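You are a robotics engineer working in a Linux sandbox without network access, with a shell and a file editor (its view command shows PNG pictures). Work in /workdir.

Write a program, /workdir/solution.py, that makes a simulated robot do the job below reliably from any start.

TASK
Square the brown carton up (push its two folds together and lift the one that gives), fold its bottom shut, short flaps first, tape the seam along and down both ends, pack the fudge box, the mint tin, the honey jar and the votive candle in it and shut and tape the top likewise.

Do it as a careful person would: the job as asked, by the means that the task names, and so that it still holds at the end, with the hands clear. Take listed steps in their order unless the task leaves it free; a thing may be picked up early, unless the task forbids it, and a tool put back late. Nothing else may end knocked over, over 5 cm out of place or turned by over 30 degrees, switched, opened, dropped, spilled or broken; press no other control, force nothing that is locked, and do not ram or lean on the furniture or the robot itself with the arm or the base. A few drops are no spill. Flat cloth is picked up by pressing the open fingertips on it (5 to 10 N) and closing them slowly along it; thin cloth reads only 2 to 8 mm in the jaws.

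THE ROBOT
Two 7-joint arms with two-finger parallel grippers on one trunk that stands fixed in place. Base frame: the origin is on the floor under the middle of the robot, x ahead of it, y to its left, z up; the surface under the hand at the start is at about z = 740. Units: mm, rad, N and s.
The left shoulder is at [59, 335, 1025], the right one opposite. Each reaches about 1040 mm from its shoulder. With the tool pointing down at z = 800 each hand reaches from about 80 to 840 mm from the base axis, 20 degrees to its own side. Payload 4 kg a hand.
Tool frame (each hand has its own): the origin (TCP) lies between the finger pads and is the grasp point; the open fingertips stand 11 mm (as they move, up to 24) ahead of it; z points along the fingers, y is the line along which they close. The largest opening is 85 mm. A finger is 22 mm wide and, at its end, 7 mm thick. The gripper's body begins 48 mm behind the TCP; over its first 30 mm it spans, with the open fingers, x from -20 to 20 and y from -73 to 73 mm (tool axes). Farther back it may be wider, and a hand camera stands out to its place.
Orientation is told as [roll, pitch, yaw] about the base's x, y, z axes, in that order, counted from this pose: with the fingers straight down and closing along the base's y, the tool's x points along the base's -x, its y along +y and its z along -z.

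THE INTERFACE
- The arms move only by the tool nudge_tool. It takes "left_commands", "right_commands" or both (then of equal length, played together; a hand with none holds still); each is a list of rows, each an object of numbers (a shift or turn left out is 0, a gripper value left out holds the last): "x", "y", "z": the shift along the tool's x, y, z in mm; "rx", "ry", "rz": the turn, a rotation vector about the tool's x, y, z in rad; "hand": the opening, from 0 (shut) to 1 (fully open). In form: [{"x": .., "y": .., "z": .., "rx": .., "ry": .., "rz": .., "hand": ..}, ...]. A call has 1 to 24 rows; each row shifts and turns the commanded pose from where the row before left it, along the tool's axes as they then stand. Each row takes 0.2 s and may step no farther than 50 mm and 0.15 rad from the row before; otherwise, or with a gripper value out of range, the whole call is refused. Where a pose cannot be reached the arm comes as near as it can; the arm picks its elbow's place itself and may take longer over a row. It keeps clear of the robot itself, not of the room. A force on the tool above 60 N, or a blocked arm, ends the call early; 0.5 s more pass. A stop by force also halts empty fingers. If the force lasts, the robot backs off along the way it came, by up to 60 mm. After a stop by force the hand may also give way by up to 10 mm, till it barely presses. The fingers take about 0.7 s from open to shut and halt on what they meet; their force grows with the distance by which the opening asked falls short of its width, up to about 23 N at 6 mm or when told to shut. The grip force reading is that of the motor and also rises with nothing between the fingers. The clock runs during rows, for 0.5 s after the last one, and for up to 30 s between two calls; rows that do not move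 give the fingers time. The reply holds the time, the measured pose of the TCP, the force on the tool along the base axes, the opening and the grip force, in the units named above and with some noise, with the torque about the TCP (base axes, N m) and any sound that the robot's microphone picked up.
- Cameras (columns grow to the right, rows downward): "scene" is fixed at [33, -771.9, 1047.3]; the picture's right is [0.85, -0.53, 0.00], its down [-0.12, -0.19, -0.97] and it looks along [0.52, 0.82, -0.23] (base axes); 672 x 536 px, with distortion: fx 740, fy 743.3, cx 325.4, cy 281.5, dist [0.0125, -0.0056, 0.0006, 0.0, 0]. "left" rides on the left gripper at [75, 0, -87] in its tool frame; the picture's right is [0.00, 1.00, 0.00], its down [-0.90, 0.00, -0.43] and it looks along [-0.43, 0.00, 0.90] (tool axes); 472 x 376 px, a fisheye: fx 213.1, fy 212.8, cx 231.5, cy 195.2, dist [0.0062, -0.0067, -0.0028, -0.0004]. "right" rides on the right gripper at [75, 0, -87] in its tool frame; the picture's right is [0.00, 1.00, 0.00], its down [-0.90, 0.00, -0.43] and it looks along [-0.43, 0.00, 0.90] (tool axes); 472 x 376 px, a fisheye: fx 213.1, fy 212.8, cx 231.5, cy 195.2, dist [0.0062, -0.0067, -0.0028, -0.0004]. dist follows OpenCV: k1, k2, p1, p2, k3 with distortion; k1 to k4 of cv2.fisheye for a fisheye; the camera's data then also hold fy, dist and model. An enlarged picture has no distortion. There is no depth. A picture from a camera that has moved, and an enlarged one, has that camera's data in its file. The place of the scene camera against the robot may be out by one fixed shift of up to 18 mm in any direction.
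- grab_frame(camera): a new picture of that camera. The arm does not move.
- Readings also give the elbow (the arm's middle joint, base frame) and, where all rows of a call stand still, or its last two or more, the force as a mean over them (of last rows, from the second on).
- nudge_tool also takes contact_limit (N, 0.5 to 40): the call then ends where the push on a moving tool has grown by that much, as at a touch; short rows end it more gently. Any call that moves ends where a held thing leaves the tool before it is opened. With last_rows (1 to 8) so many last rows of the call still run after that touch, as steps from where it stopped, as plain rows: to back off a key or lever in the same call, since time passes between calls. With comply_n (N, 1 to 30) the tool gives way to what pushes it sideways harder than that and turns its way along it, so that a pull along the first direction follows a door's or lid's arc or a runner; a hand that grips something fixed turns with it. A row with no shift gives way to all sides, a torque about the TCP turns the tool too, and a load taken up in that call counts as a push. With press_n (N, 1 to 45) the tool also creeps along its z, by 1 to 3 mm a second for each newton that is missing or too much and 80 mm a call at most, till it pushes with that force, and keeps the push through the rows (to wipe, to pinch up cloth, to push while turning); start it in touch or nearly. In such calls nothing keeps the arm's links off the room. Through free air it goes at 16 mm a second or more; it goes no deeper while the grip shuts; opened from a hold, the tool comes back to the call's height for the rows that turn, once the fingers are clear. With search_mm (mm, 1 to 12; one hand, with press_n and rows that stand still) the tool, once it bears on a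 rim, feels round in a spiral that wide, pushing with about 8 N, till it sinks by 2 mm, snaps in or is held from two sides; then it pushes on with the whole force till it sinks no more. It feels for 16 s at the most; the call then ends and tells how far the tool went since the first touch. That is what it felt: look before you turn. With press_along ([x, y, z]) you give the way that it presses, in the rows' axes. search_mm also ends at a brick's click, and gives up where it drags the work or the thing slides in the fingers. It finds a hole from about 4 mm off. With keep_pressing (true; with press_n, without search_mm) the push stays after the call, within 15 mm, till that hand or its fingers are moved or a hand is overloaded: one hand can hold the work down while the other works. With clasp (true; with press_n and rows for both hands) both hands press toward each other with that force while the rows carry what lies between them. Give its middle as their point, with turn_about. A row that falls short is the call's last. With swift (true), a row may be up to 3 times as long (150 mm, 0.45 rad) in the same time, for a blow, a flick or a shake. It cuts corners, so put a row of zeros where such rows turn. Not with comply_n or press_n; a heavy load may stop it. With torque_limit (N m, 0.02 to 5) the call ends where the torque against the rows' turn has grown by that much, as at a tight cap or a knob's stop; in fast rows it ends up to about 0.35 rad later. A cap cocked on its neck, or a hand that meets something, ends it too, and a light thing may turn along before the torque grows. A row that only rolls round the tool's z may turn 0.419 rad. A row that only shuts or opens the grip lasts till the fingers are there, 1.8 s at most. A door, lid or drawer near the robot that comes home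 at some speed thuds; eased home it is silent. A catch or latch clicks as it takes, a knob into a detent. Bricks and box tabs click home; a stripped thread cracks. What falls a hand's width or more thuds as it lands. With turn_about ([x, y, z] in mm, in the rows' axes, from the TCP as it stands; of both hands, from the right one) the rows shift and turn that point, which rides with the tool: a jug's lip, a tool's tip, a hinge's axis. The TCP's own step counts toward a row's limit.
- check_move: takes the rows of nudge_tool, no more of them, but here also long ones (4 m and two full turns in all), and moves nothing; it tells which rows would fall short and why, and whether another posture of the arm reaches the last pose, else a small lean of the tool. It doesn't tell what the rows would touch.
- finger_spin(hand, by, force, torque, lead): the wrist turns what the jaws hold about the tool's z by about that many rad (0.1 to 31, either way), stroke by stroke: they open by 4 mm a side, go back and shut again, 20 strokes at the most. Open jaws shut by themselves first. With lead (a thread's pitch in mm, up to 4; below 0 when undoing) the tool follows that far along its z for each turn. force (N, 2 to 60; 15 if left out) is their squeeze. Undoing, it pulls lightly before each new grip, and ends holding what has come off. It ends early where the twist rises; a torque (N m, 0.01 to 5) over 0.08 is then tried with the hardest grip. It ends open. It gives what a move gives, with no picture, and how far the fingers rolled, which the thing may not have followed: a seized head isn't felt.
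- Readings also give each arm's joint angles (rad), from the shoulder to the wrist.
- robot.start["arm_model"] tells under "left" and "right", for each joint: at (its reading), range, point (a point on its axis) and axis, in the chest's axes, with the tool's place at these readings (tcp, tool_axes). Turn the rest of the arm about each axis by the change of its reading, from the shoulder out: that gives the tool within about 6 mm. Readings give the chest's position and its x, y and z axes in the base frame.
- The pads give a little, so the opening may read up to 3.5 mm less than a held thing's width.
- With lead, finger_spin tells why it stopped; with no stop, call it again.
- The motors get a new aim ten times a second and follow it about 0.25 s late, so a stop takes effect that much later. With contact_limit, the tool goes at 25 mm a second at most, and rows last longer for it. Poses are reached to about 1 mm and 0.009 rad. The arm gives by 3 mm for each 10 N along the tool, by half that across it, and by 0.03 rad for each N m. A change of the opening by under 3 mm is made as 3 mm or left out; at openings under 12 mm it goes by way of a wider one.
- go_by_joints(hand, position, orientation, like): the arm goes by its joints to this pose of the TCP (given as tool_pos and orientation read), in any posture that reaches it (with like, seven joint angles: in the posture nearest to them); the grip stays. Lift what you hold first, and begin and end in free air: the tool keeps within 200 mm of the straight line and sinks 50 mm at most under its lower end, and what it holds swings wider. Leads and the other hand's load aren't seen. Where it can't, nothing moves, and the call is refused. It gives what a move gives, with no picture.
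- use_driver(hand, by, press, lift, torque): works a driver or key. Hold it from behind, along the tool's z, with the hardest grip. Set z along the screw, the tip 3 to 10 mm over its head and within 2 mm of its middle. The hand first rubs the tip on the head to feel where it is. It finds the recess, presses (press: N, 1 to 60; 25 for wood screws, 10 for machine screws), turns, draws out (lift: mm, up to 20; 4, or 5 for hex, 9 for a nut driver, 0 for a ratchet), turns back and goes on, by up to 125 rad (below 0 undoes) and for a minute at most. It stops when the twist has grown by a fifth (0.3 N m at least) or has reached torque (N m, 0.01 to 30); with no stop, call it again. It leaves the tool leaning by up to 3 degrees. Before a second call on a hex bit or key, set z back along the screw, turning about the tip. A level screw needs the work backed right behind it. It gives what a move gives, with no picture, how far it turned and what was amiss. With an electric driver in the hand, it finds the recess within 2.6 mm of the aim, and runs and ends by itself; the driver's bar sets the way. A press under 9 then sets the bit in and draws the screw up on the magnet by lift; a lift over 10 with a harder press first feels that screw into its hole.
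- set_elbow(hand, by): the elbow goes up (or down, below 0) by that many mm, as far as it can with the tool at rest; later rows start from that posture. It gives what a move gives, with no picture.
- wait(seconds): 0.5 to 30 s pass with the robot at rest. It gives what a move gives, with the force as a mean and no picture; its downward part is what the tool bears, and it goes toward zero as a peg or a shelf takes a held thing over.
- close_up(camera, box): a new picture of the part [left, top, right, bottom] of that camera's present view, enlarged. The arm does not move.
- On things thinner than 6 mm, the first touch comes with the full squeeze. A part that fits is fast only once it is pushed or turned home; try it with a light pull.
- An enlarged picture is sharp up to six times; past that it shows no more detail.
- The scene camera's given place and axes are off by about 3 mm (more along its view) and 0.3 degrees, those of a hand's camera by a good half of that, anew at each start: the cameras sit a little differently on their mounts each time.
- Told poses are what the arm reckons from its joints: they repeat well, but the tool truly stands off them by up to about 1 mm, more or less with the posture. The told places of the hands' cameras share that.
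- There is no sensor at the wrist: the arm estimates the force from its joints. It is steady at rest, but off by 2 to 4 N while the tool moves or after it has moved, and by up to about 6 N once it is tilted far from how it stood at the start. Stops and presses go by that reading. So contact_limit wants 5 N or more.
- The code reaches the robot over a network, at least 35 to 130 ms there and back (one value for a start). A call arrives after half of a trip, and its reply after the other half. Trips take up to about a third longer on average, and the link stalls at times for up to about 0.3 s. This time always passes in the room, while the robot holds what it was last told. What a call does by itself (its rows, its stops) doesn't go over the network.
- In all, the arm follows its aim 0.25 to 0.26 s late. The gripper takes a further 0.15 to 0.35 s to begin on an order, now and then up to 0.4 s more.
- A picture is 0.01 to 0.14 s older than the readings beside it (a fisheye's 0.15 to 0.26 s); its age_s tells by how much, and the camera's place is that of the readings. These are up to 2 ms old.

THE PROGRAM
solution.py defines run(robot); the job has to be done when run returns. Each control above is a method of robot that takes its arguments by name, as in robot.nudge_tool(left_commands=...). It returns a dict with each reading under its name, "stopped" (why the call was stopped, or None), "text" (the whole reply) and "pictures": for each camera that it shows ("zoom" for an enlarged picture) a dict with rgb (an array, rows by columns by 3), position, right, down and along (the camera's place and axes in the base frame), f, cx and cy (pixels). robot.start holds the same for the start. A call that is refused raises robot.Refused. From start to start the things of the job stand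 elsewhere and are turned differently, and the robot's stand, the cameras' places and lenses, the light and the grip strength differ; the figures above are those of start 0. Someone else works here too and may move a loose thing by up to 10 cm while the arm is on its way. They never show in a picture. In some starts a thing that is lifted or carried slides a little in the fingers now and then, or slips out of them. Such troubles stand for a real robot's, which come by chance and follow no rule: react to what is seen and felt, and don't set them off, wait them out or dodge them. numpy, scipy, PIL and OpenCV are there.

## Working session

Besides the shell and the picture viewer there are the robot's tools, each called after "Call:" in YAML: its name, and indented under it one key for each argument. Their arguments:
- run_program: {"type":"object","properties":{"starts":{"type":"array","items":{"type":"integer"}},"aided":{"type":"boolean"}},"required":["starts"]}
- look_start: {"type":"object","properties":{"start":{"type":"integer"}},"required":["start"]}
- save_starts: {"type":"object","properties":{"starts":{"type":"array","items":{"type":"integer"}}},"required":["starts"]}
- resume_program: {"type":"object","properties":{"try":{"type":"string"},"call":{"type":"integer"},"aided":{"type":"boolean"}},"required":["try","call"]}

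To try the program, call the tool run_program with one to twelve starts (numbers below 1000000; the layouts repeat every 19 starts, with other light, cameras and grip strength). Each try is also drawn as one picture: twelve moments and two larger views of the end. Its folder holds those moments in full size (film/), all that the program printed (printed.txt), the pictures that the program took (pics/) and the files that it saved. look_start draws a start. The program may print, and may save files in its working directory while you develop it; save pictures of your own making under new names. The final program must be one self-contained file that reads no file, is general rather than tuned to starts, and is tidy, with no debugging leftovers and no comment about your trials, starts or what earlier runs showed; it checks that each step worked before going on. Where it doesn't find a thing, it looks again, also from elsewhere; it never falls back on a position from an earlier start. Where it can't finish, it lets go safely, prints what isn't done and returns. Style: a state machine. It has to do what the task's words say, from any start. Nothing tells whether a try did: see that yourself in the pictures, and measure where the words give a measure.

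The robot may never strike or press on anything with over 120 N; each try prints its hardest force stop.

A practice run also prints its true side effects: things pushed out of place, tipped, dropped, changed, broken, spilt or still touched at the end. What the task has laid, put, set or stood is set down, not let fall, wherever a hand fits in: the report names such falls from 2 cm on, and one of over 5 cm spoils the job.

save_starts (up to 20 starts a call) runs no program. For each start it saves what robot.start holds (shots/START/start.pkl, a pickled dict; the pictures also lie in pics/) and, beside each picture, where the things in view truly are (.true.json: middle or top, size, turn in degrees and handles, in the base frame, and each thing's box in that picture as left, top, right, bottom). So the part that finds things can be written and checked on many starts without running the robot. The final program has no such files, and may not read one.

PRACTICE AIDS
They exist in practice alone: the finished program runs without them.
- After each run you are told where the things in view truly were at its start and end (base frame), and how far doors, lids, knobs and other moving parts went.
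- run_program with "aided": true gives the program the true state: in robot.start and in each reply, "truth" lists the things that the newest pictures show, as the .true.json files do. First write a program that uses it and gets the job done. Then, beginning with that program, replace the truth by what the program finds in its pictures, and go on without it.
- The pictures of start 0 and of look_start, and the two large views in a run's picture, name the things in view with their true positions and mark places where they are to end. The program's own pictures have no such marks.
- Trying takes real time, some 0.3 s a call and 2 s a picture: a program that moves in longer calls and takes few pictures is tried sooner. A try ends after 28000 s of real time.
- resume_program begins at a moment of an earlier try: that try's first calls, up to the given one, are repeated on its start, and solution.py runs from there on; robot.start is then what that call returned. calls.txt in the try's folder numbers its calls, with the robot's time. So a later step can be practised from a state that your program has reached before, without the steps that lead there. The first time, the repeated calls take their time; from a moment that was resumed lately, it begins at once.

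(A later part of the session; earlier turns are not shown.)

```bash
cd /workdir; sed -n 1,430p src/d_job.py
```

```text
# ---------------------------------------------------------------- the job

STEPS = ("square the carton up", "fold the bottom shut", "tape the bottom", "turn the carton over",
         *("pack the " + good.name for good in GOODS), "fold the top shut", "tape the top")
SAFE_LEVEL = TABLE + 330.0
CARRY_LIFT = 200.0
MOST_SETBACKS = 6
GUN = "tape gun"


class Job:
    """The state machine: each state is a method that returns the name of the next one.

    After a setback the hands let go, and the job goes on with the state named in resume.
    """

    def __init__(self, robot):
        self.robot, self.hands = robot, Hands(robot)
        self.end = "bottom"
        self.done, self.resume = [], None
        self.carton = Place(450, -150)
        self.station = self.leaflet = self.lifted_from = None
        self.gun = self.gun_home = self.gun_hang = None
        self.gun_rest, self.gun_hold = "flat", MIDDLE_HOLD
        self.goods = {}
        self.side = 1

    def run(self):
        state, setbacks = "survey", Counter()
        while state:
            self.resume = state
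            try:
                state = getattr(self, state)()
            except (Setback, self.robot.Refused) as setback:
                print(f"{state} ({self.end}): {setback}")
                setbacks[state, len(self.done)] += 1
                going_on = self.let_go() and setbacks[state, len(self.done)] <= MOST_SETBACKS
                state = self.resume if going_on else None
        missing = [step for step in STEPS if step not in self.done]
        print("Not done: " + ", ".join(missing) if missing else "The carton is packed and taped.")

    def tick(self, step):
        if step not in self.done:
            self.done.append(step)

    def let_go(self):
        """Lay down what the hands hold and take them clear of everything; False if that fails."""
        hands = self.hands
        try:
            hands.wait(0.5)
            self.rise("right" if hands.load["right"] == GUN else "left")
            self.rise("left" if hands.load["right"] == GUN else "right")
            for hand, load in hands.load.items():
                if load == GUN:
                    self.return_gun()
                elif load:
                    self.put_back(hand)
        except (Setback, self.robot.Refused) as setback:
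            print(f"letting go: {setback}")
            return False
        return True

    def rise(self, hand):
        """Take a hand off the carton's side, or off what its fingers are round, and up."""
        hands = self.hands
        position, axes = hands.aim[hand] = hands.pose(hand)
        outside = self.carton.local(position)[:2]
        outside -= np.clip(outside, (-HALF_WIDTH, -HALF_LENGTH), (HALF_WIDTH, HALF_LENGTH))
        if hands.load[hand] == GUN:
            position = position + 25 * self.carton.t * np.sign(outside[1]) * (position[2] < SAFE_LEVEL - 100)
        elif hands.opening(hand) < 8 and norm(outside) > 1 and position[2] < TOP[self.end] + FLAP:
            position = position + 20 * unit(outside[0] * self.carton.n + outside[1] * self.carton.t)
        height = lack(position[2], TOP[self.end] + FLAP + (190 if hands.load[hand] == GUN else 70))
        try:
            hands.go(**{hand: [(position, axes), (position + Z * height, axes)]}, step=30)
        except OutOfReach:
            hands.go(**{hand: [hands.eased(hand, (position + Z * height, axes))]}, step=30)

    # ------------------------------------------------------------ looking

    def surroundings(self, without=None):
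        """The convex parts of what stands about the carton."""
        parts = [(block(2000, 2000, 0, TABLE - 30), "table")]
        parts += leaflet_shape(*self.leaflet.values) if self.leaflet else []
        if GUN not in (without, self.hands.load["right"]):
            parts += gun_shape(self.gun_rest)(*self.gun.values)
        for good in GOODS:
            if good.name in self.goods and good != without:
                parts += good_shape(good)(*self.goods[good.name].values)
        return parts

    def parked(self, hand):
        y = float(np.clip(self.carton.y + SIDE[hand] * 360, -620, 620))
        return vec(380, y, SAFE_LEVEL), frame(-Z, X), FULL_OPENING

    def aside(self, hand):
        """Where a hand is well away from the carton."""
        return vec(330, SIDE[hand] * 560, SAFE_LEVEL + 30), frame(-Z, X), FULL_OPENING

    def untwist(self, hand):
        """Bring an arm back to its usual posture, off to the side and with the wrist nearly straight."""
        hands, outward = self.hands, heading(SIDE[hand] * 20)
        hands.go(**{hand: [self.aside(hand)]})
        with suppress(self.robot.Refused):
            return hands.go_by_joints(hand, *hands.pose(hand))
        fingers = unit(outward - 0.6 * Z)
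        pose = hands.arms[hand].shoulder + 400 * outward + 260 * Z + WRIST_BACK * fingers, frame(fingers, Z)
        hands.go(**{hand: [pose]})
        with suppress(self.robot.Refused):
            hands.go_by_joints(hand, *pose)

    def look_down(self, point, distance):
        """A picture from over the point, with the left hand parked."""
        hands = self.hands
        poses = {"left": [self.parked("left")], "right": [hands.eased("right", above(point, distance))]}
        hands.go(**poses)
        for hand in filter(hands.twisted, HANDS):
            self.untwist(hand)
            hands.go(**poses)
        views = hands.look("right")
        hands.true_up()
        return views

    def overviews(self):
        """Pairs of pictures of the whole table, from one place after another."""
        hands = self.hands
        middle = vec(np.clip(self.carton.x, 380, 520), np.clip(self.carton.y, -330, -60), TABLE)
        for x, y in ((20, 0), (-70, -60), (80, 60), (-120, -330), (100, -300)):
            hands.both([[hands.eased(hand, above(middle + vec(x, y + offset, 0), 470))
                         for hand, offset in zip(HANDS, (380, -40))]])
            yield hands.look(*HANDS)

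    def locate(self, form):
        """Find the carton in that form from above; gives the fit's further values."""
        for distance, shift in ((210, 0 * X), (300, -40 * X), (330, 50 * X - 60 * Y)):
            top = self.carton.at(0, 0, form.level) + shift
            result = find_carton(self.look_down(top, distance), form, self.carton, 170)
            if result:
                self.carton = carton_place(result)
                if norm(self.carton.foot[:2] - top[:2]) < 70:
                    return result.values[3:]
        raise Setback(f"the carton is not seen {form.name}")

    def see_carton(self, hand, form):
        """Find the carton with one hand alone, which may be loaded; gives the picture."""
        pose = above(self.carton.at(0, 0, form.level), 210)[:2]
        self.hands.go(**{hand: [self.hands.eased(hand, pose)]}, step=40)
        views = self.hands.look(hand)
        result = find_carton(views, form, self.carton, 170)
        if not result:
            raise Setback(f"the carton is not seen {form.name}")
        self.carton = carton_place(result)
        return views[0]

    def at_station(self):
        return self.carton.close_to(self.station, 40, 12)

    def locate_at_station(self, form):
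        """Find the standing carton, and carry it back if it has been pushed off its station."""
        self.locate(form)
        if not self.at_station():
            self.carry(form, TABLE + 90, 42)
            self.locate(form)

    def glance(self, form):
        """With both hands at the carton, see that it is still where they expect it."""
        result = settle(self.hands.look(*HANDS), form.shape, self.carton, form.extra, least=0.4)
        if not result or not self.carton.close_to(Place(*result.values[:3]), 13, 5):
            raise Setback("the carton is not where the hands expect it")
        self.hands.true_up()

    def survey(self):
        """Find everything from above and choose where the carton is to stand."""
        hands = self.hands
        views = []
        if not hands.table:
            views = [hands.view(hand, self.robot.start["pictures"][hand]) for hand in HANDS]
            flat = find_carton(views, FLAT, self.carton, 350)
            self.carton = carton_place(flat) if flat else self.carton
        for fresh in self.overviews():
            views += fresh
            flat = find_carton(fresh[1:], FLAT, self.carton, 350)
            self.carton = carton_place(flat) if flat else self.carton
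            self.gun = find_gun(fresh, self.carton, 600)[0] or self.gun
            self.leaflet = find_leaflet(views, Place(700, self.carton.y), 300)
            for good in GOODS:
                place = find_good(fresh, good, Place(470, self.carton.y + 250), 380)
                self.goods.update({good.name: place} if place else {})
            if flat and self.gun and len(self.goods) == len(GOODS):
                self.side = slot_side(fresh[1:], self.carton)
                self.station = self.choose_station(views)
                return "square_up"
        raise Setback("the carton, the tape gun or one of the goods is not found")

    def reassess(self):
        """See from several places how far the carton has been erected, and go on from there."""
        forms = {"survey": FLAT, "stand_up": TUBE, "fold_short": open_form("bottom")}
        centre = self.carton.at(0, 0, TABLE)
        views = self.look_down(centre + 30 * X + 70 * Y, 480)
        for shift in (-70 * Y, 70 * X):
            views = views[-1:] + self.look_down(centre + shift, 480)
            fits = {}
            for state, form in forms.items():
                rough = find_carton(views, form, self.carton, 200)
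                fits[state] = rough and settle(views, form.shape, carton_place(rough), form.extra)
            if any(fits.values()):
                state = max(filter(fits.get, fits), key=lambda name: fits[name].support)
                self.carton = carton_place(fits[state])
                return state
        raise Setback("the carton is neither flat nor squared up")

    def choose_station(self, views):
        """The place with the most room for the carton and the hands, well within reach."""
        grid = level_grid((450, -200), 300, 330, TABLE, 5)
        bare = np.max([view.sample("table", grid) * view.sample("seen", grid) for view in views], axis=0)
        inside = np.all(np.abs(self.carton.local(grid)[..., :2]) < (HALF_TUBE + 8, FLAT_HALF_LENGTH + 8), axis=-1)
        taken = grid[cv2.blur(np.maximum(bare, inside).astype(np.float32), (3, 3)) < 0.4]
        goods = np.array([place.foot for place in self.goods.values()])
        gun = self.gun.world([GUN_ROLL, MIDDLE_HOLD.point, GUN_ROLLER])
        leaflet = self.leaflet.world(slab((0,), range(-210, 211, 30), (0,))) if self.leaflet else None

        def cost(place):
            def gap(points, half_n=HALF_WIDTH):
                return np.linalg.norm(np.maximum(np.abs(place.local(points)[:, :2]) - (half_n, HALF_LENGTH), 0), axis=1)
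            total = ((place.x - 440) / 10) ** 2 + ((place.y + 200) / 12) ** 2
            total += 5 * (gap(taken, HALF_TUBE) < 6).sum()
            total += (lack(gap(goods), 90) ** 2).sum() / 4 + (lack(gap(gun), (115, 110, 60)) ** 2).sum() / 4
            return total + (0 if leaflet is None else lack(gap(leaflet).min(), 105) ** 2 / 6)
        return min((Place(x, y) for x in range(370, 521, 10) for y in range(-330, -99, 10)), key=cost)

    # ------------------------------------------------------------ erecting

    def fold_fingers(self, stance, lifted, backed, lift_lean=4.0, back_lean=0.0):
        """Both hands' waypoints with the fingers' inner edges at two points (along, height).

        The stance is how far beyond the folds' middle the fingers are, and how far they pitch.
        """
        carton, (offset, pitch), pair = self.carton, stance, []
        along = carton.t * self.side
        for (v, z), lean, outward in ((lifted, lift_lean, along), (backed, back_lean, -along)):
            axes = turn(carton.n * self.side, -lean) @ turn(carton.t, pitch) @ frame(-Z, outward)
            edge = carton.at(offset, 0, TABLE + z + 5 * sin(abs(pitch))) + along * v
            pair.append(tip_at(edge + axes[:, 0] * 11, axes))
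        return pair[::self.side]

    def beside_folds(self, stance, height):
        return self.fold_fingers(stance, (FLAT_HALF_LENGTH + 7, height), (-FLAT_HALF_LENGTH - 7, height))

    def bending_fingers(self, stance, bend):
        """The fingers at the folds of the carton as it opens."""
        short = bend.opened - bend.rolled
        lifted = vec(bend.hinge, BOARD) + 220 * vec(cos(bend.rolled), sin(bend.rolled))
        backed = vec(bend.hinge, BOARD) + 150 * vec(-cos(short), sin(short))
        across = unit(backed - lifted) * bend.squeeze
        lifted += across + BOARD * vec(max(sin(bend.rolled), sin(min(short, 90))), -1)
        lifted[1] = max(lifted[1], 1.5 + 11 * sin(bend.lift_lean))
        slope = max(bend.back_lean, short - 90)
        backed -= across + BOARD * vec(sin(short), cos(short)) + bend.overlap * vec(sin(slope), cos(slope))
        return self.fold_fingers(stance, lifted, backed, bend.lift_lean, bend.back_lean)

    def choose_stance(self):
        """The stance at the flat carton's folds with room for both hands, within their reach."""
        things = Obstacles(self.surroundings())

        def cost(stance):
            pairs = [self.beside_folds(stance, 10)]
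            pairs += [self.bending_fingers(stance, Bend(*row)) for row in OPENING[2::3] + EASING[-2:]]
            room = min(things.room(*pose) for pose in pairs[0])
            return lack(room, 6) + self.hands.strain(pairs) + abs(stance[0]) / 20 + abs(stance[1]) / 3
        return min(product(range(-40, 41, 10), range(-12, 13, 4)), key=cost)

    def square_up(self):
        """Push the folds together, lift the one that gives and bend the carton past square."""
        hands, fold, self.resume = self.hands, FLAT_HALF_LENGTH, "survey"
        for _ in range(4):
            stance = self.choose_stance()
            hands.both([self.beside_folds(stance, 90)])
            result = settle(hands.look(*HANDS), flat_shape, self.carton, least=0.4)
            if not result:
                raise Setback("the flat carton is not where it was")
            before, self.carton = self.carton, carton_place(result)
            if self.carton.close_to(before, 12, 4):
                break
        hands.both([self.beside_folds(stance, z) for z in (70, 18)], step=25)
        self.glance(FLAT)
        self.resume = "reassess"
        hands.both([self.fold_fingers(stance, (fold + gap, z), (-fold - gap, 1)) for gap, z in
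                    ((7, 1.5), (-4, 1.5), (-8, 16.5), (-14, 16.5))], step=5)
        self.check_squeeze()
        for rows, step in ((LIFTING, 8), (OPENING, 13)):
            hands.both([self.bending_fingers(stance, Bend(*row)) for row in rows], step=step)
        hands.wait(3)
        hands.both([self.bending_fingers(stance, Bend(*row)) for row in EASING], step=18)
        lifter, backer = HANDS[::self.side]
        along = self.carton.t * self.side
        hands.go(**{lifter: [hands.shifted(lifter, along * v + Z * z) for v, z in ((10, 0), (25, 30), (50, 240))],
                    backer: [hands.shifted(backer, -along * v + Z * z) for v, z in ((10, 0), (20, 30), (40, 130))]})
        self.carton = Place(*self.carton.at(0, 7 * self.side, 0)[:2], self.carton.yaw)
        return "stand_up"

    def check_squeeze(self):
        pushes = [SIDE[hand] * self.hands.force(hand) @ self.carton.t for hand in HANDS]
        if min(pushes) < 1 or sum(pushes) < 7:
            raise Setback("the hands do not feel the carton between them")

    def squeeze(self, pair_at):
        """Close the clasp on the carton's end walls and check that it bears."""
        self.hands.true_up()
        self.hands.both([pair_at(4), pair_at(-6)], step=9)
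        self.check_squeeze()

    def carry(self, form, height, slant):
        """Lift the carton between both hands, clasped at that height, and set it down at its station."""
        hands, start, over = self.hands, self.carton, form.level + 100 - height

        def pitched(pitch, gap, share=0.0, lift=0.0):
            place = start.towards(self.station, share)
            return clasp(place.at(0, 0, height + lift), place.t, gap, turn(place.t, pitch) @ place.n, slant)

        def cost(pitch):
            pairs = [pitched(pitch, gap, share) for gap in (25, -6) for share in (0, 1)]
            return hands.strain(pairs) + hands.strain([pitched(pitch, 45, 0, over)]) / 2 + abs(pitch) / 4
        pair_at = partial(pitched, min(range(-30, 31, 5), key=cost))
        hands.both([pair_at(45, 0, over), pair_at(25)])
        self.glance(form)
        self.squeeze(pair_at)
        hands.both([pair_at(-6, share, 65) for share in (0, 0.5, 1)] + [pair_at(-6, 1, 10)], step=20, spin=3.5)
        hands.both([pair_at(-6, 1, -2), pair_at(8, 1, -1)], step=6)
        self.carton = self.station
        hands.both([pair_at(25, 1), pair_at(45, 1, over)])

    def stand_up(self):
        """Stand the squared carton at its station with its bottom flaps up."""
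        hands, self.resume = self.hands, "reassess"
        height, _ = self.locate(TUBE)
        if height < 2 * HALF_WIDTH - 15:
            raise Setback("the carton has not stayed square")
        self.tick("square the carton up")
        if not self.carton.close_to(self.station, 25, 5):
            self.carry(TUBE, TUBE.level - 28, 55)
            self.locate(TUBE)
        start = self.carton

        def pair_at(gap, angle=0.0, lift=0.0):
            place = start.towards(self.station, angle / 90)
            rotation = turn(place.t, angle)
            centre = place.at(0, 0, TABLE + HALF_WIDTH * cos(angle) + HALF_TUBE * sin(angle) + lift)
            return clasp(centre + rotation @ (38 * Z - 32 * place.n), place.t, gap,
                         rotation @ (place.n * cos(50) + Z * sin(50)), 12)
        hands.both([pair_at(50, 0, 120), pair_at(30)])
        self.glance(TUBE)
        self.squeeze(pair_at)
        hands.both([pair_at(-6, angle, 22) for angle in np.linspace(0, 90, 13)], step=25)
        hands.both([pair_at(-6, 90, -1), pair_at(5, 90)], step=8)
        self.carton = self.station
        hands.both([pair_at(35, 90), pair_at(60, 90, 130)], step=30)
        return "fold_short"

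    def turn_over(self):
        """Turn the carton over between both hands, so that its open top is up."""
        self.locate(roof_form("bottom", 90.0))
        hands, start = self.hands, self.carton

        def pair_at(gap, z, angle=0.0, slant=22.0):
            place, pair = start.towards(self.station, angle / 180), []
            for position, axes, opening in clasp(place.at(0, 0, TABLE + z), place.t, gap, place.n, slant):
                pair.append((position, frame(axes[:, 2], turn(place.t, angle) @ place.n), opening))
            return pair
        hands.both([pair_at(70, 220), pair_at(30, 92)])
        self.glance(roof_form("bottom", 90.0))
        self.squeeze(lambda gap: pair_at(gap, 92))
        hands.both([pair_at(-6, 140), pair_at(-6, 185, 0, 0)], step=15, spin=4.6)
        hands.both([pair_at(-6, 185, angle, 0) for angle in (45, 90, 135, 180)])
        hands.both([pair_at(-6, 130, 180), pair_at(-6, 100, 180)], step=15, spin=4.6)
        hands.both([pair_at(-6, 86, 180)], step=5)
        self.carton, self.end, self.resume = self.station, "top", "check_open"
        hands.both([pair_at(8, 88, 180), pair_at(35, 95, 180)], step=12)
        hands.both([pair_at(70, 260, 180)])
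        return "check_open"

    def check_open(self):
        self.locate(open_form("top"))
        self.tick("turn the carton over")
        return "pack"

    # ------------------------------------------------------------ folding

    def flap_finger(self, hinge, inward, axes, angle, radius, clear):
        """The waypoint with a shut finger's edge on the outside of a flap that stands at the angle."""
        point = (hinge + radius * (Z * cos(angle) + inward * sin(angle))
                 + (BOARD + clear) * (Z * sin(angle) - inward * cos(angle)))
        return tip_at(point + axes[:, 0] * 10 * np.clip((80 - angle) / 12, -1, 1), axes)

    def fold_short(self):
        """Bend both short flaps far inwards, so that they spring back no higher than level."""
        hands = self.hands
        self.locate_at_station(open_form(self.end))
        carton = self.carton

        def pair_at(angle, clear=0.0, lift=0.0):
            return [raised(self.flap_finger(
                carton.at(0, side * (HALF_LENGTH - BOARD), TOP[self.end] - 2 * BOARD), -side * carton.t,
                frame(-Z - side * carton.t * 0.2 * min(1, angle / 60), side * carton.t), angle, 52, clear), lift)
                for side in (1, -1)]
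        hands.both([pair_at(0, 40, 70)])
        self.glance(open_form(self.end))
        hands.both([pair_at(0, 10)])
        hands.both([pair_at(angle) for angle in np.linspace(0, 156, 14)], step=14)
        hands.wait(8)
        hands.both([pair_at(angle) for angle in (140, 120, 105, 90, 70)] + [pair_at(70, 0, 130)])
        return "fold_long"

    def fold_long(self):
        """Fold both long flaps down over the short ones; they spring back to a roof."""
        hands = self.hands
        self.locate_at_station(roof_form(self.end, 0.0))
        carton = self.carton

        def pair_at(angle, clear=0.0, lift=0.0):
            return [raised(self.flap_finger(
                carton.at(side * (HALF_WIDTH - BOARD), side * 16, TOP[self.end] - BOARD), -side * carton.n,
                frame(turn(carton.t, side * 10 * min(1, angle / 45)) @ turn(carton.n, -side * 30) @ -Z, side * carton.n),
                angle, 56, clear), lift + BOARD * sin(angle)) for side in (1, -1)]
        hands.both([pair_at(0, 25, 70)])
        self.glance(roof_form(self.end, 0.0))
        hands.both([pair_at(0, 10)])
        hands.both([pair_at(angle) for angle in np.linspace(0, 97, 10)], step=12)
        hands.wait(4)
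        hands.both([pair_at(angle) for angle in (80, 65, 50, 35)] + [pair_at(35, 20, 90)])
        if min(self.locate(roof_form(self.end, 50.0))) < 35:
```

```bash
cd /workdir; sed -n 431,840p src/d_job.py
```

```text
            raise Setback("a long flap has not stayed folded")
        self.tick(f"fold the {self.end} shut")
        return "spot_gun"

    # ------------------------------------------------------------ taping

    def gun_grasp(self, swing=0.0, lift=0.0):
        """The pose that holds the gun's handle, lifted about the roller by the angle of swing."""
        gun, point = self.gun, self.gun_hold.point
        n, t, z = rested(point, self.gun_rest)
        grip = gun.at(n, t, max(z + 7, TABLE + 30) + lift)
        return grip + (150 - point[0]) * (gun.n * (1 - cos(swing)) + Z * sin(swing)), frame(-Z, -gun.n)

    def gun_carried(self):
        return self.hands.eased("right", (vec(480, self.carton.y - 350, TABLE + 430), frame(-Z, X)))

    def swing_gun_clear(self):
        """Take the hanging gun away from the carton, and only then turn it."""
        position, axes = self.gun_carried()
        self.hands.go(right=[(position, self.hands.aim["right"][1]), (position, axes)], spin=7)

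    def over_gun(self, lift):
        return self.hands.eased("right", (*self.gun_grasp(0, lift), 55))

    def spot_gun(self):
        """Bring the right hand over the gun till that is seen lying flat where it is expected."""
        hands, self.resume = self.hands, "seek_gun"
        self.gun_rest, self.gun_hold = "flat", MIDDLE_HOLD
        for _ in range(4):
            hands.go([self.parked("left")], [self.over_gun(300), self.over_gun(160)])
            place, rest = find_gun(hands.look("right"), self.gun, 220)
            if rest != "flat":
                break
            before, self.gun = self.gun, place
            if place.close_to(before, 20, 8):
                return "tape"
        raise Setback("the tape gun does not lie where it did")

    def seek_gun(self):
        """Look for the gun all over the table, and from nearer at how it rests."""
        for views in self.overviews():
            rough, _ = find_gun(views, self.carton, 650)
            for shift in (110 * Y, -110 * Y, -90 * X) if rough else ():
                place, rest = find_gun(self.look_down(rough.at(0, 0, TABLE) + shift, 380), rough, 150)
                if place:
                    self.gun, self.gun_rest = place, rest
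                    return {"flat": "spot_gun", "flipped": "flip_gun"}.get(rest, "topple_gun")
        raise Setback("the tape gun is not found")

    def topple_gun(self):
        """Take the gun that stands on its edge by its roll and lay it over: on its plate, given room."""
        hands, gun, self.resume = self.hands, self.gun, "spot_gun"
        n, _, hub = rested(GUN_ROLL, self.gun_rest)
        things = Obstacles(self.surroundings(GUN) + open_shape(self.end)(*self.carton.values))

        def pose(side, angle, back=0.0):
            rotation = turn(gun.n, -side * angle)
            reach = rotation @ (Z * (hub - TABLE + 36 + back) - side * 24 * gun.t)
            return gun.at(n, side * 24, TABLE + angle / 5) + reach, rotation @ frame(-Z, -gun.n)

        def cost(side):
            way = [pose(side, 48), pose(side, 48, 55)]
            return (lack(things.room(*way[1], FULL_OPENING), 15) + hands.arms["right"].strain(way)
                    - side * np.sign(GUN_RESTS[self.gun_rest][0]))
        side = min((1, -1), key=cost)
        hands.go(right=[hands.eased("right", (*pose(side, 0, 230), FULL_OPENING)), pose(side, 0, 60)])
        self.feel_down("right", pose(side, 0), "beside the tape roll")
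        hands.grip("right", 0)
        hands.go(right=[pose(side, angle) for angle in range(0, 49, 8)], step=10)
        hands.grip("right", FULL_OPENING)
        hands.go(right=[pose(side, 48, 55)], step=8)
        hands.go(right=[hands.eased("right", pose(side, 0, 230))])
        self.gun = Place(*gun.at(0, side * 75, 0)[:2], gun.yaw)
        return "spot_gun"

    def flip_gun(self):
        """Let the gun hang by its handle's end, swing it past plumb and lay it on its other face."""
        hands, self.gun_hold, self.resume = self.hands, END_HOLD, "spot_gun"
        things = Obstacles(self.surroundings(GUN) + open_shape(self.end)(*self.carton.values))
        poses = [(self.gun_grasp()[0], turn(self.gun.t, lean) @ frame(-Z, self.gun.n), 55)
                 for lean in (0, -15, 15, -30, 30)]
        pose = min(poses, key=lambda p: hands.arms["right"].strain([p]) + lack(things.room(*p), 10))
        hands.go(right=[hands.eased("right", raised(pose, 300)), raised(pose, 70)])
        self.feel_down("right", pose, "beside the gun's handle")
        self.shut_on_gun()
        hands.go(right=[hands.eased("right", raised(pose[:2], 380))], step=20)
        self.swing_gun_clear()
        position, axes = hands.aim["right"]
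        hands.go(right=[hands.eased("right", (position, turn(Y, -70) @ axes))], spin=7)
        hands.wait(2)
        self.return_gun()
        return "spot_gun"

    def feel_down(self, hand, waypoint, where):
        self.hands.true_up()
        if not self.hands.go(**{hand: [waypoint]}, touch=10):
            raise Setback(f"the fingers met something {where}")

    def shut_on_gun(self):
        hands = self.hands
        hands.grip("right", 0)
        if not 15 < hands.opening("right") < 28:
            hands.grip("right", 55)
            raise Setback("the fingers did not shut on the gun's handle")
        hands.load["right"], self.gun_home = GUN, self.gun_home or self.gun

    def take_gun(self):
        hands = self.hands
        hands.go(right=[self.over_gun(160)])
        for lift in (50, 0):
            self.feel_down("right", self.gun_grasp(0, lift), "beside the gun's handle")
            place = place_by_handle(hands.look("right"), self.gun)
            if not place or not self.gun.close_to(place, 11, 4):
                raise Setback("the tape gun has been moved")
        self.shut_on_gun()
        hands.go(right=[self.gun_grasp(0, 150)], step=15)
        hands.go(right=[hands.eased("right", self.gun_grasp(0, 360))])

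    def tip_gun(self):
        """With the left hand, tip the gun in the right one till its handle rests on the palm."""
        hands, grip = self.hands, vec(470, -340, TABLE + 450)

        def finger(droop, clear=0.0):
            ahead, up = Y * cos(droop) - Z * sin(droop), Y * sin(droop) + Z * cos(droop)
            return tip_at(grip + 127 * ahead + (17 + clear) * up - 15 * X, frame(-Y - Z, X))
        hands.go(right=[(grip, frame(-Z, -Y))], spin=7)
        hands.go([raised(hands.aim["left"], 190), finger(0, 60), finger(0, 10)])
        hands.go([finger(droop) for droop in np.linspace(0, GUN_HANG[3], 6)], step=12)
        hands.go([finger(GUN_HANG[3], 120)])
        self.swing_gun_clear()

    def return_gun(self):
        """Stand the hanging gun on its roller where it came from, and lay its handle down."""
        hands, droop = self.hands, self.gun_hold.droop
        self.gun, self.gun_rest = self.gun_home, "flat"
        try:
            hands.go(right=[self.gun_carried()], spin=7)
        except OutOfReach:
            hands.go_by_joints("right", *self.gun_carried())
        hands.go(right=[hands.eased("right", self.gun_grasp(droop, 420 - 5 * droop)), self.gun_grasp(droop, 28)], spin=7)
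        hands.go(right=[self.gun_grasp(swing) for swing in np.arange(droop - 2, -1, -10)], step=15)
        hands.load["right"] = self.gun_home = None
        hands.grip("right", 55)
        hands.go(right=[self.gun_grasp(0, 80), self.over_gun(300)])

    def roller_at(self, along, height, pitch):
        """The right hand's waypoint with the gun's roller there, from the middle of the seam."""
        carton, hang = self.carton, gun_axes(self.gun_hang[3])
        axes = turn(carton.n, pitch) @ np.column_stack([-Z, -carton.t, -carton.n]) @ hang.T
        return carton.at(0, along, TOP[self.end] + height) - axes @ (self.gun_hang[:3] + hang @ GUN_ROLLER), axes

    def measure_gun(self):
        """See with the left camera how the gun hangs in the right hand."""
        hands, carton = self.hands, self.carton
        self.gun_hang = vec(*GUN_HANG)
        pose = self.roller_at(-250, TABLE + 130 - TOP[self.end], 0)
        middle = carton.at(0, -200, TABLE + 250)
        for rise in (40, 28):
            back = carton.t * cos(rise) + Z * sin(rise)
            hands.go([(middle + back * 200 - carton.n * CAMERA_OUT, frame(-back, carton.n), FULL_OPENING)],
                     [raised(pose, 60), pose], spin=7)
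            result = fit(hands.look("left"), held_gun_shape(*hands.pose("right")), GUN_HANG, (15, 1, 15, 8),
                         WIDE_REACHES)
            if result.support > 0.4 and np.all(np.abs(result.values - GUN_HANG) < (25, 5, 25, 12)):
                self.gun_hang = result.values
                hands.true_up()
                return
        raise Setback("the gun is not seen in the hand")

    def holding_flaps(self, along, height, opening):
        """The left hand's waypoint with a finger on either side of the seam."""
        carton = self.carton
        return tip_at(carton.at(0, along, TOP[self.end] + height),
                      frame(-Z * cos(20) - carton.t * sin(20), -carton.t), opening)

    def bracing(self, height):
        """The left hand's waypoint on the far flap, out of the way of the gun."""
        carton, things, poses = self.carton, Obstacles(self.surroundings()), []
        for azimuth in (35, 30, 25):
            axes = frame(-(carton.t * cos(azimuth) + carton.n * sin(azimuth)) * cos(33) - Z * sin(33), Z)
            poses.append(tip_at(carton.at(58, 75, TOP[self.end] - 13) + axes[:, 0] * 10, axes))
        best = min(poses, key=lambda pose: lack(things.room(*pose), 10)
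                   + self.hands.arms["left"].strain([pose]))
        return raised(best, height + 13)

    def lay_tape(self):
        """Roll the tape up the right end, along the seam and down the left end, and cut it."""
        hands, carton, edge = self.hands, self.carton, HALF_LENGTH
        deeper = np.zeros(3)

        def roll(rows, **options):
            hands.go(right=[(position + deeper, axes) for position, axes in (self.roller_at(*row) for row in rows)],
                     **options)

        def bear(row, way, force):
            for _ in range(3):
                missing = force + hands.force("right") @ way
                if -7 < missing < 2:
                    break
                deeper[:] += way * np.clip(missing, -1, 4)
                roll([row], step=5)
        hands.go([self.holding_flaps(30, 150, 75), self.holding_flaps(0, 85, 75)],
                 [self.roller_at(-200, 40, 30), self.roller_at(-160, -45, 56)], spin=7)
        hands.true_up()
        hands.go([self.holding_flaps(0, height, opening) for height, opening in (
            (50, 75), (42, 62), (42, 62), (28, 62), (28, 44), (28, 44), (28, 44), (12, 44),
            (12, 26), (12, 26), (12, 26), (-10, 26))], step=8)
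        hands.sounds.clear()
        roll([(-134, -45, 56)], step=20)
        roll([(-118, -45, 56)], step=5)
        bear((-118, -45, 56), carton.t, 7)
        roll([(-118, -4, 56)], step=8)
        if not hands.heard("rip"):
            raise Setback("the tape has not taken on the end wall")
        deeper[:] /= 2
        roll([(-120, 6, 52), (-119, 12, 44), (-110, 12, 34), (-100, 8, 28), (-90, 6, 25)], step=12, spin=5.7)
        deeper[:] = 0
        bear((-90, 6, 25), -Z, 6)
        roll([(-60, 6, 20)], step=12)
        hands.go([self.holding_flaps(0, 25, 40), self.holding_flaps(50, 60, 40), self.bracing(60), self.bracing(10)])
        hands.go([self.bracing(-13)], step=6)
        for rows in ([(0, 6, 15), (50, 7, 10), (80, 8, 5)], [(105, 9, -10), (113, 10, -25)]):
            roll(rows, step=14, spin=5.7)
            hands.lift_elbow("right")
        roll([(edge + 12 * sin(a), 12 * cos(a), pitch) for a, pitch in ((30, -35), (60, -42), (90, -48))],
             step=15, spin=5.7)
        hands.sounds.clear()
        roll([(116, -8, -50), (112, -14, -50), (110, -28, -50)], step=6)
        bear((110, -28, -50), -carton.t, 5)
        with suppress(OutOfReach):
            roll([(110, -50, -50)], step=6)
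        roll([(120, -50, -46), (126, -50, -36), (134, -50, -26)], step=10, spin=4.6)
        roll([(170, -30, -26)], step=15)
        roll([(170, 60, -10), (-100, 120, 10)])
        hands.go([self.bracing(60)])
        self.resume = "check_tape"
        if not hands.heard("snap"):
            raise Setback("the tape was not heard to part")

    def tape(self):
        """Take the gun, tape the seam unless that is done, and lay the gun back where it was."""
        self.resume = "spot_gun"
        self.take_gun()
        if f"tape the {self.end}" not in self.done:
            self.tip_gun()
            self.see_carton("left", roof_form(self.end, 60.0))
            if not self.at_station():
                self.resume = "stand_back"
                raise Setback("the carton has been pushed off its station")
            self.measure_gun()
            self.lay_tape()
        self.return_gun()
        return "check_tape"

    def stand_back(self):
        self.locate_at_station(roof_form(self.end, 60.0))
        return "spot_gun"

    def check_tape(self):
        """See that the tape lies along the whole seam and down both ends."""
        hands, level = self.hands, TOP[self.end]
        self.locate(roof_form(self.end, 90.0))
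        carton = self.carton
        parts = {"seam": (hands.look("right")[0], np.arange(-100, 101, 5), (level,))}
        hands.both([[above(carton.at(0, SIDE[hand] * 270, level), 170) for hand in HANDS]])
        for hand, view in zip(HANDS, hands.look(*HANDS)):
            parts[hand + " end"] = view, (SIDE[hand] * HALF_LENGTH,), level - np.arange(12, 33, 4)
        for name, (view, ts, zs) in parts.items():
            if taped_share(view, carton, ts, zs) < 0.85:
                self.resume = "spot_gun"
                raise Setback(f"the tape does not lie on the {name}")
        self.tick(f"tape the {self.end}")
        if self.gun_home:
            return "spot_gun"
        return "turn_over" if self.end == "bottom" else "finish"

    # ------------------------------------------------------------ packing

    def grip_height(self, good):
        """How high over a good's foot the TCP holds it."""
        return max(good.height - 28, 4) + (4 if good.length else 0) + finger_length(good.width)

    def leaning(self, good, camera):
        """The hand's axes at a good: it leans to the camera's side or away, as it will in the carton."""
        return frame(-Z * cos(good.lean) + np.sign(good.slot[1]) * camera * sin(good.lean), camera)

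    def pick_pose(self, good, yaw):
        return self.goods[good.name].at(0, 0, TABLE + self.grip_height(good)), self.leaning(good, heading(yaw))

    def place_pose(self, good, lift):
        """The pose with the good that high over its slot; higher up it is over the carton's middle."""
        carton, (across, along), share = self.carton, good.slot, np.clip((170 - lift) / 120, 0, 1)
        tilt = good.tilt * share
        height = 1.5 * BOARD + lift + self.grip_height(good) * cos(tilt) + good.width / 2 * sin(abs(tilt))
        return (carton.at(across * share, along, TABLE + height),
                turn(carton.t, -tilt) @ self.leaning(good, -np.sign(along) * carton.t))

    def choose_grasp(self, good):
        """The hand and the yaw with the most room about the good, within that arm's reach."""
        things = Obstacles(self.surroundings(good) + open_shape("top")(*self.carton.values))
        place, inside = self.goods[good.name], [self.place_pose(good, lift) for lift in (50, CARRY_LIFT)]

        def cost(grasp):
            arm, pose = self.hands.arms[grasp[0]], self.pick_pose(good, grasp[1])
            room = min(things.room(*raised(pose, z), good.width + 22) for z in (0, 40, 80, 120))
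            strain = arm.strain([pose, raised(pose, CARRY_LIFT), *inside])
            roll = abs(arm.roll(*pose) - arm.middle_roll)
            return lack(room, 15) + 2 * strain + roll / 25 + lack(150, roll) / 3 - SIDE[grasp[0]]
        return min(product(HANDS, (place.yaw, place.yaw + 180) if good.length else range(0, 360, 15)), key=cost)

    def approach(self, good):
        """Bring a hand over the good till it is seen where it is expected; gives the hand and its yaw."""
        hands = self.hands
        for _ in range(4):
            hand, yaw = self.choose_grasp(good)
            other, pose = HANDS[hand == "left"], (*self.pick_pose(good, yaw), FULL_OPENING)
            hands.both([[hands.shifted(h, Z * lack(hands.aim[h][0][2], TABLE + CARRY_LIFT + 20)) for h in HANDS]])
            hands.go(**{other: [self.aside(other)]})
            hands.go(**{hand: [raised(pose, CARRY_LIFT), raised(pose, 100)]})
            before = self.goods.pop(good.name)
            place = find_good(hands.look(hand), good, before, 170)
            if not place:
                raise Setback(f"the {good.name} is not where it was")
            self.goods[good.name] = place
            if place.close_to(before, 15, 15 if good.length else 90):
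                return hand, yaw + wrap(place.yaw - yaw, 180) if good.length else yaw
        raise Setback(f"the {good.name} is not seen twice in one place")

    def pick(self, good):
        """Take the good from the table; gives the hand that holds it."""
        hands, (hand, yaw) = self.hands, self.approach(good)
        place = self.goods[good.name]
        pose = self.lifted_from = self.pick_pose(good, yaw)
        for lift in (45, 0):
            self.feel_down(hand, (*raised(pose, lift), good.width + 22), "at the " + good.name)
            result = settle(hands.look(hand), good_shape(good), place, least=0.4)
            if not result or not place.close_to(Place(*result.values), 10, 8 if good.length else 90):
                raise Setback(f"the {good.name} has been moved")
        hands.grip(hand, 0)
        if abs(hands.opening(hand) - good.width) > 5:
            hands.grip(hand, good.width + 22)
            raise Setback(f"the fingers did not shut on the {good.name}")
        hands.load[hand] = good.name
        hands.go(**{hand: [raised(pose, 40), raised(pose, CARRY_LIFT)]}, step=35)
        return hand

    def put_back(self, hand):
        """Set a good down where it was taken from."""
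        hands, pose = self.hands, self.lifted_from
        hands.go(**{hand: [raised(pose, CARRY_LIFT), raised(pose, 70)]})
        hands.go(**{hand: [pose]}, touch=9)
        hands.load[hand] = None
        hands.grip(hand, hands.opening(hand) + 22)
        hands.go(**{hand: [raised(pose, CARRY_LIFT)]})

    def next_good(self):
        return next((good for good in GOODS if "pack the " + good.name not in self.done), None)

    def seek_good(self):
        """Look for the next good all over the table, and then in the carton."""
        good = self.next_good()
        for views in self.overviews():
            place = find_good(views, good, Place(470, self.carton.y + 150), 500)
            if place:
                self.goods[good.name] = place
                return "pack"
        self.locate(open_form("top"))
        if not lies_inside(self.hands.look("right")[0], good, self.carton):
            raise Setback(f"the {good.name} is not found")
        self.tick("pack the " + good.name)
        return "pack"

    def pack(self):
        """Put the next good into the carton."""
        hands, good = self.hands, self.next_good()
        if not good:
            return "fold_short"
        if good.name not in self.goods:
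            return "seek_good"
        hand = self.pick(good)
        self.see_carton(hand, open_form("top"))
        way = [self.place_pose(good, lift) for lift in (CARRY_LIFT, 170, 50, 1)]
        hands.go(**{hand: way[:1]})
        hands.true_up()
        if not hands.go(**{hand: way[1:]}, touch=9) and hands.aim[hand][0][2] > way[-1][0][2] + 12:
            raise Setback(f"the {good.name} met something on its way into the carton")
        hands.load[hand] = None
        del self.goods[good.name]
        hands.grip(hand, good.width + 8)
        hands.go(**{hand: way[-2::-1]}, step=30)
        if not lies_inside(self.see_carton(hand, open_form("top")), good, self.carton):
            raise Setback(f"the {good.name} is not seen in the carton")
        self.tick("pack the " + good.name)
        return "pack"

    def finish(self):
        self.hands.both([[self.parked(hand) for hand in HANDS]])
        return None


def run(robot):
    Job(robot).run()
```

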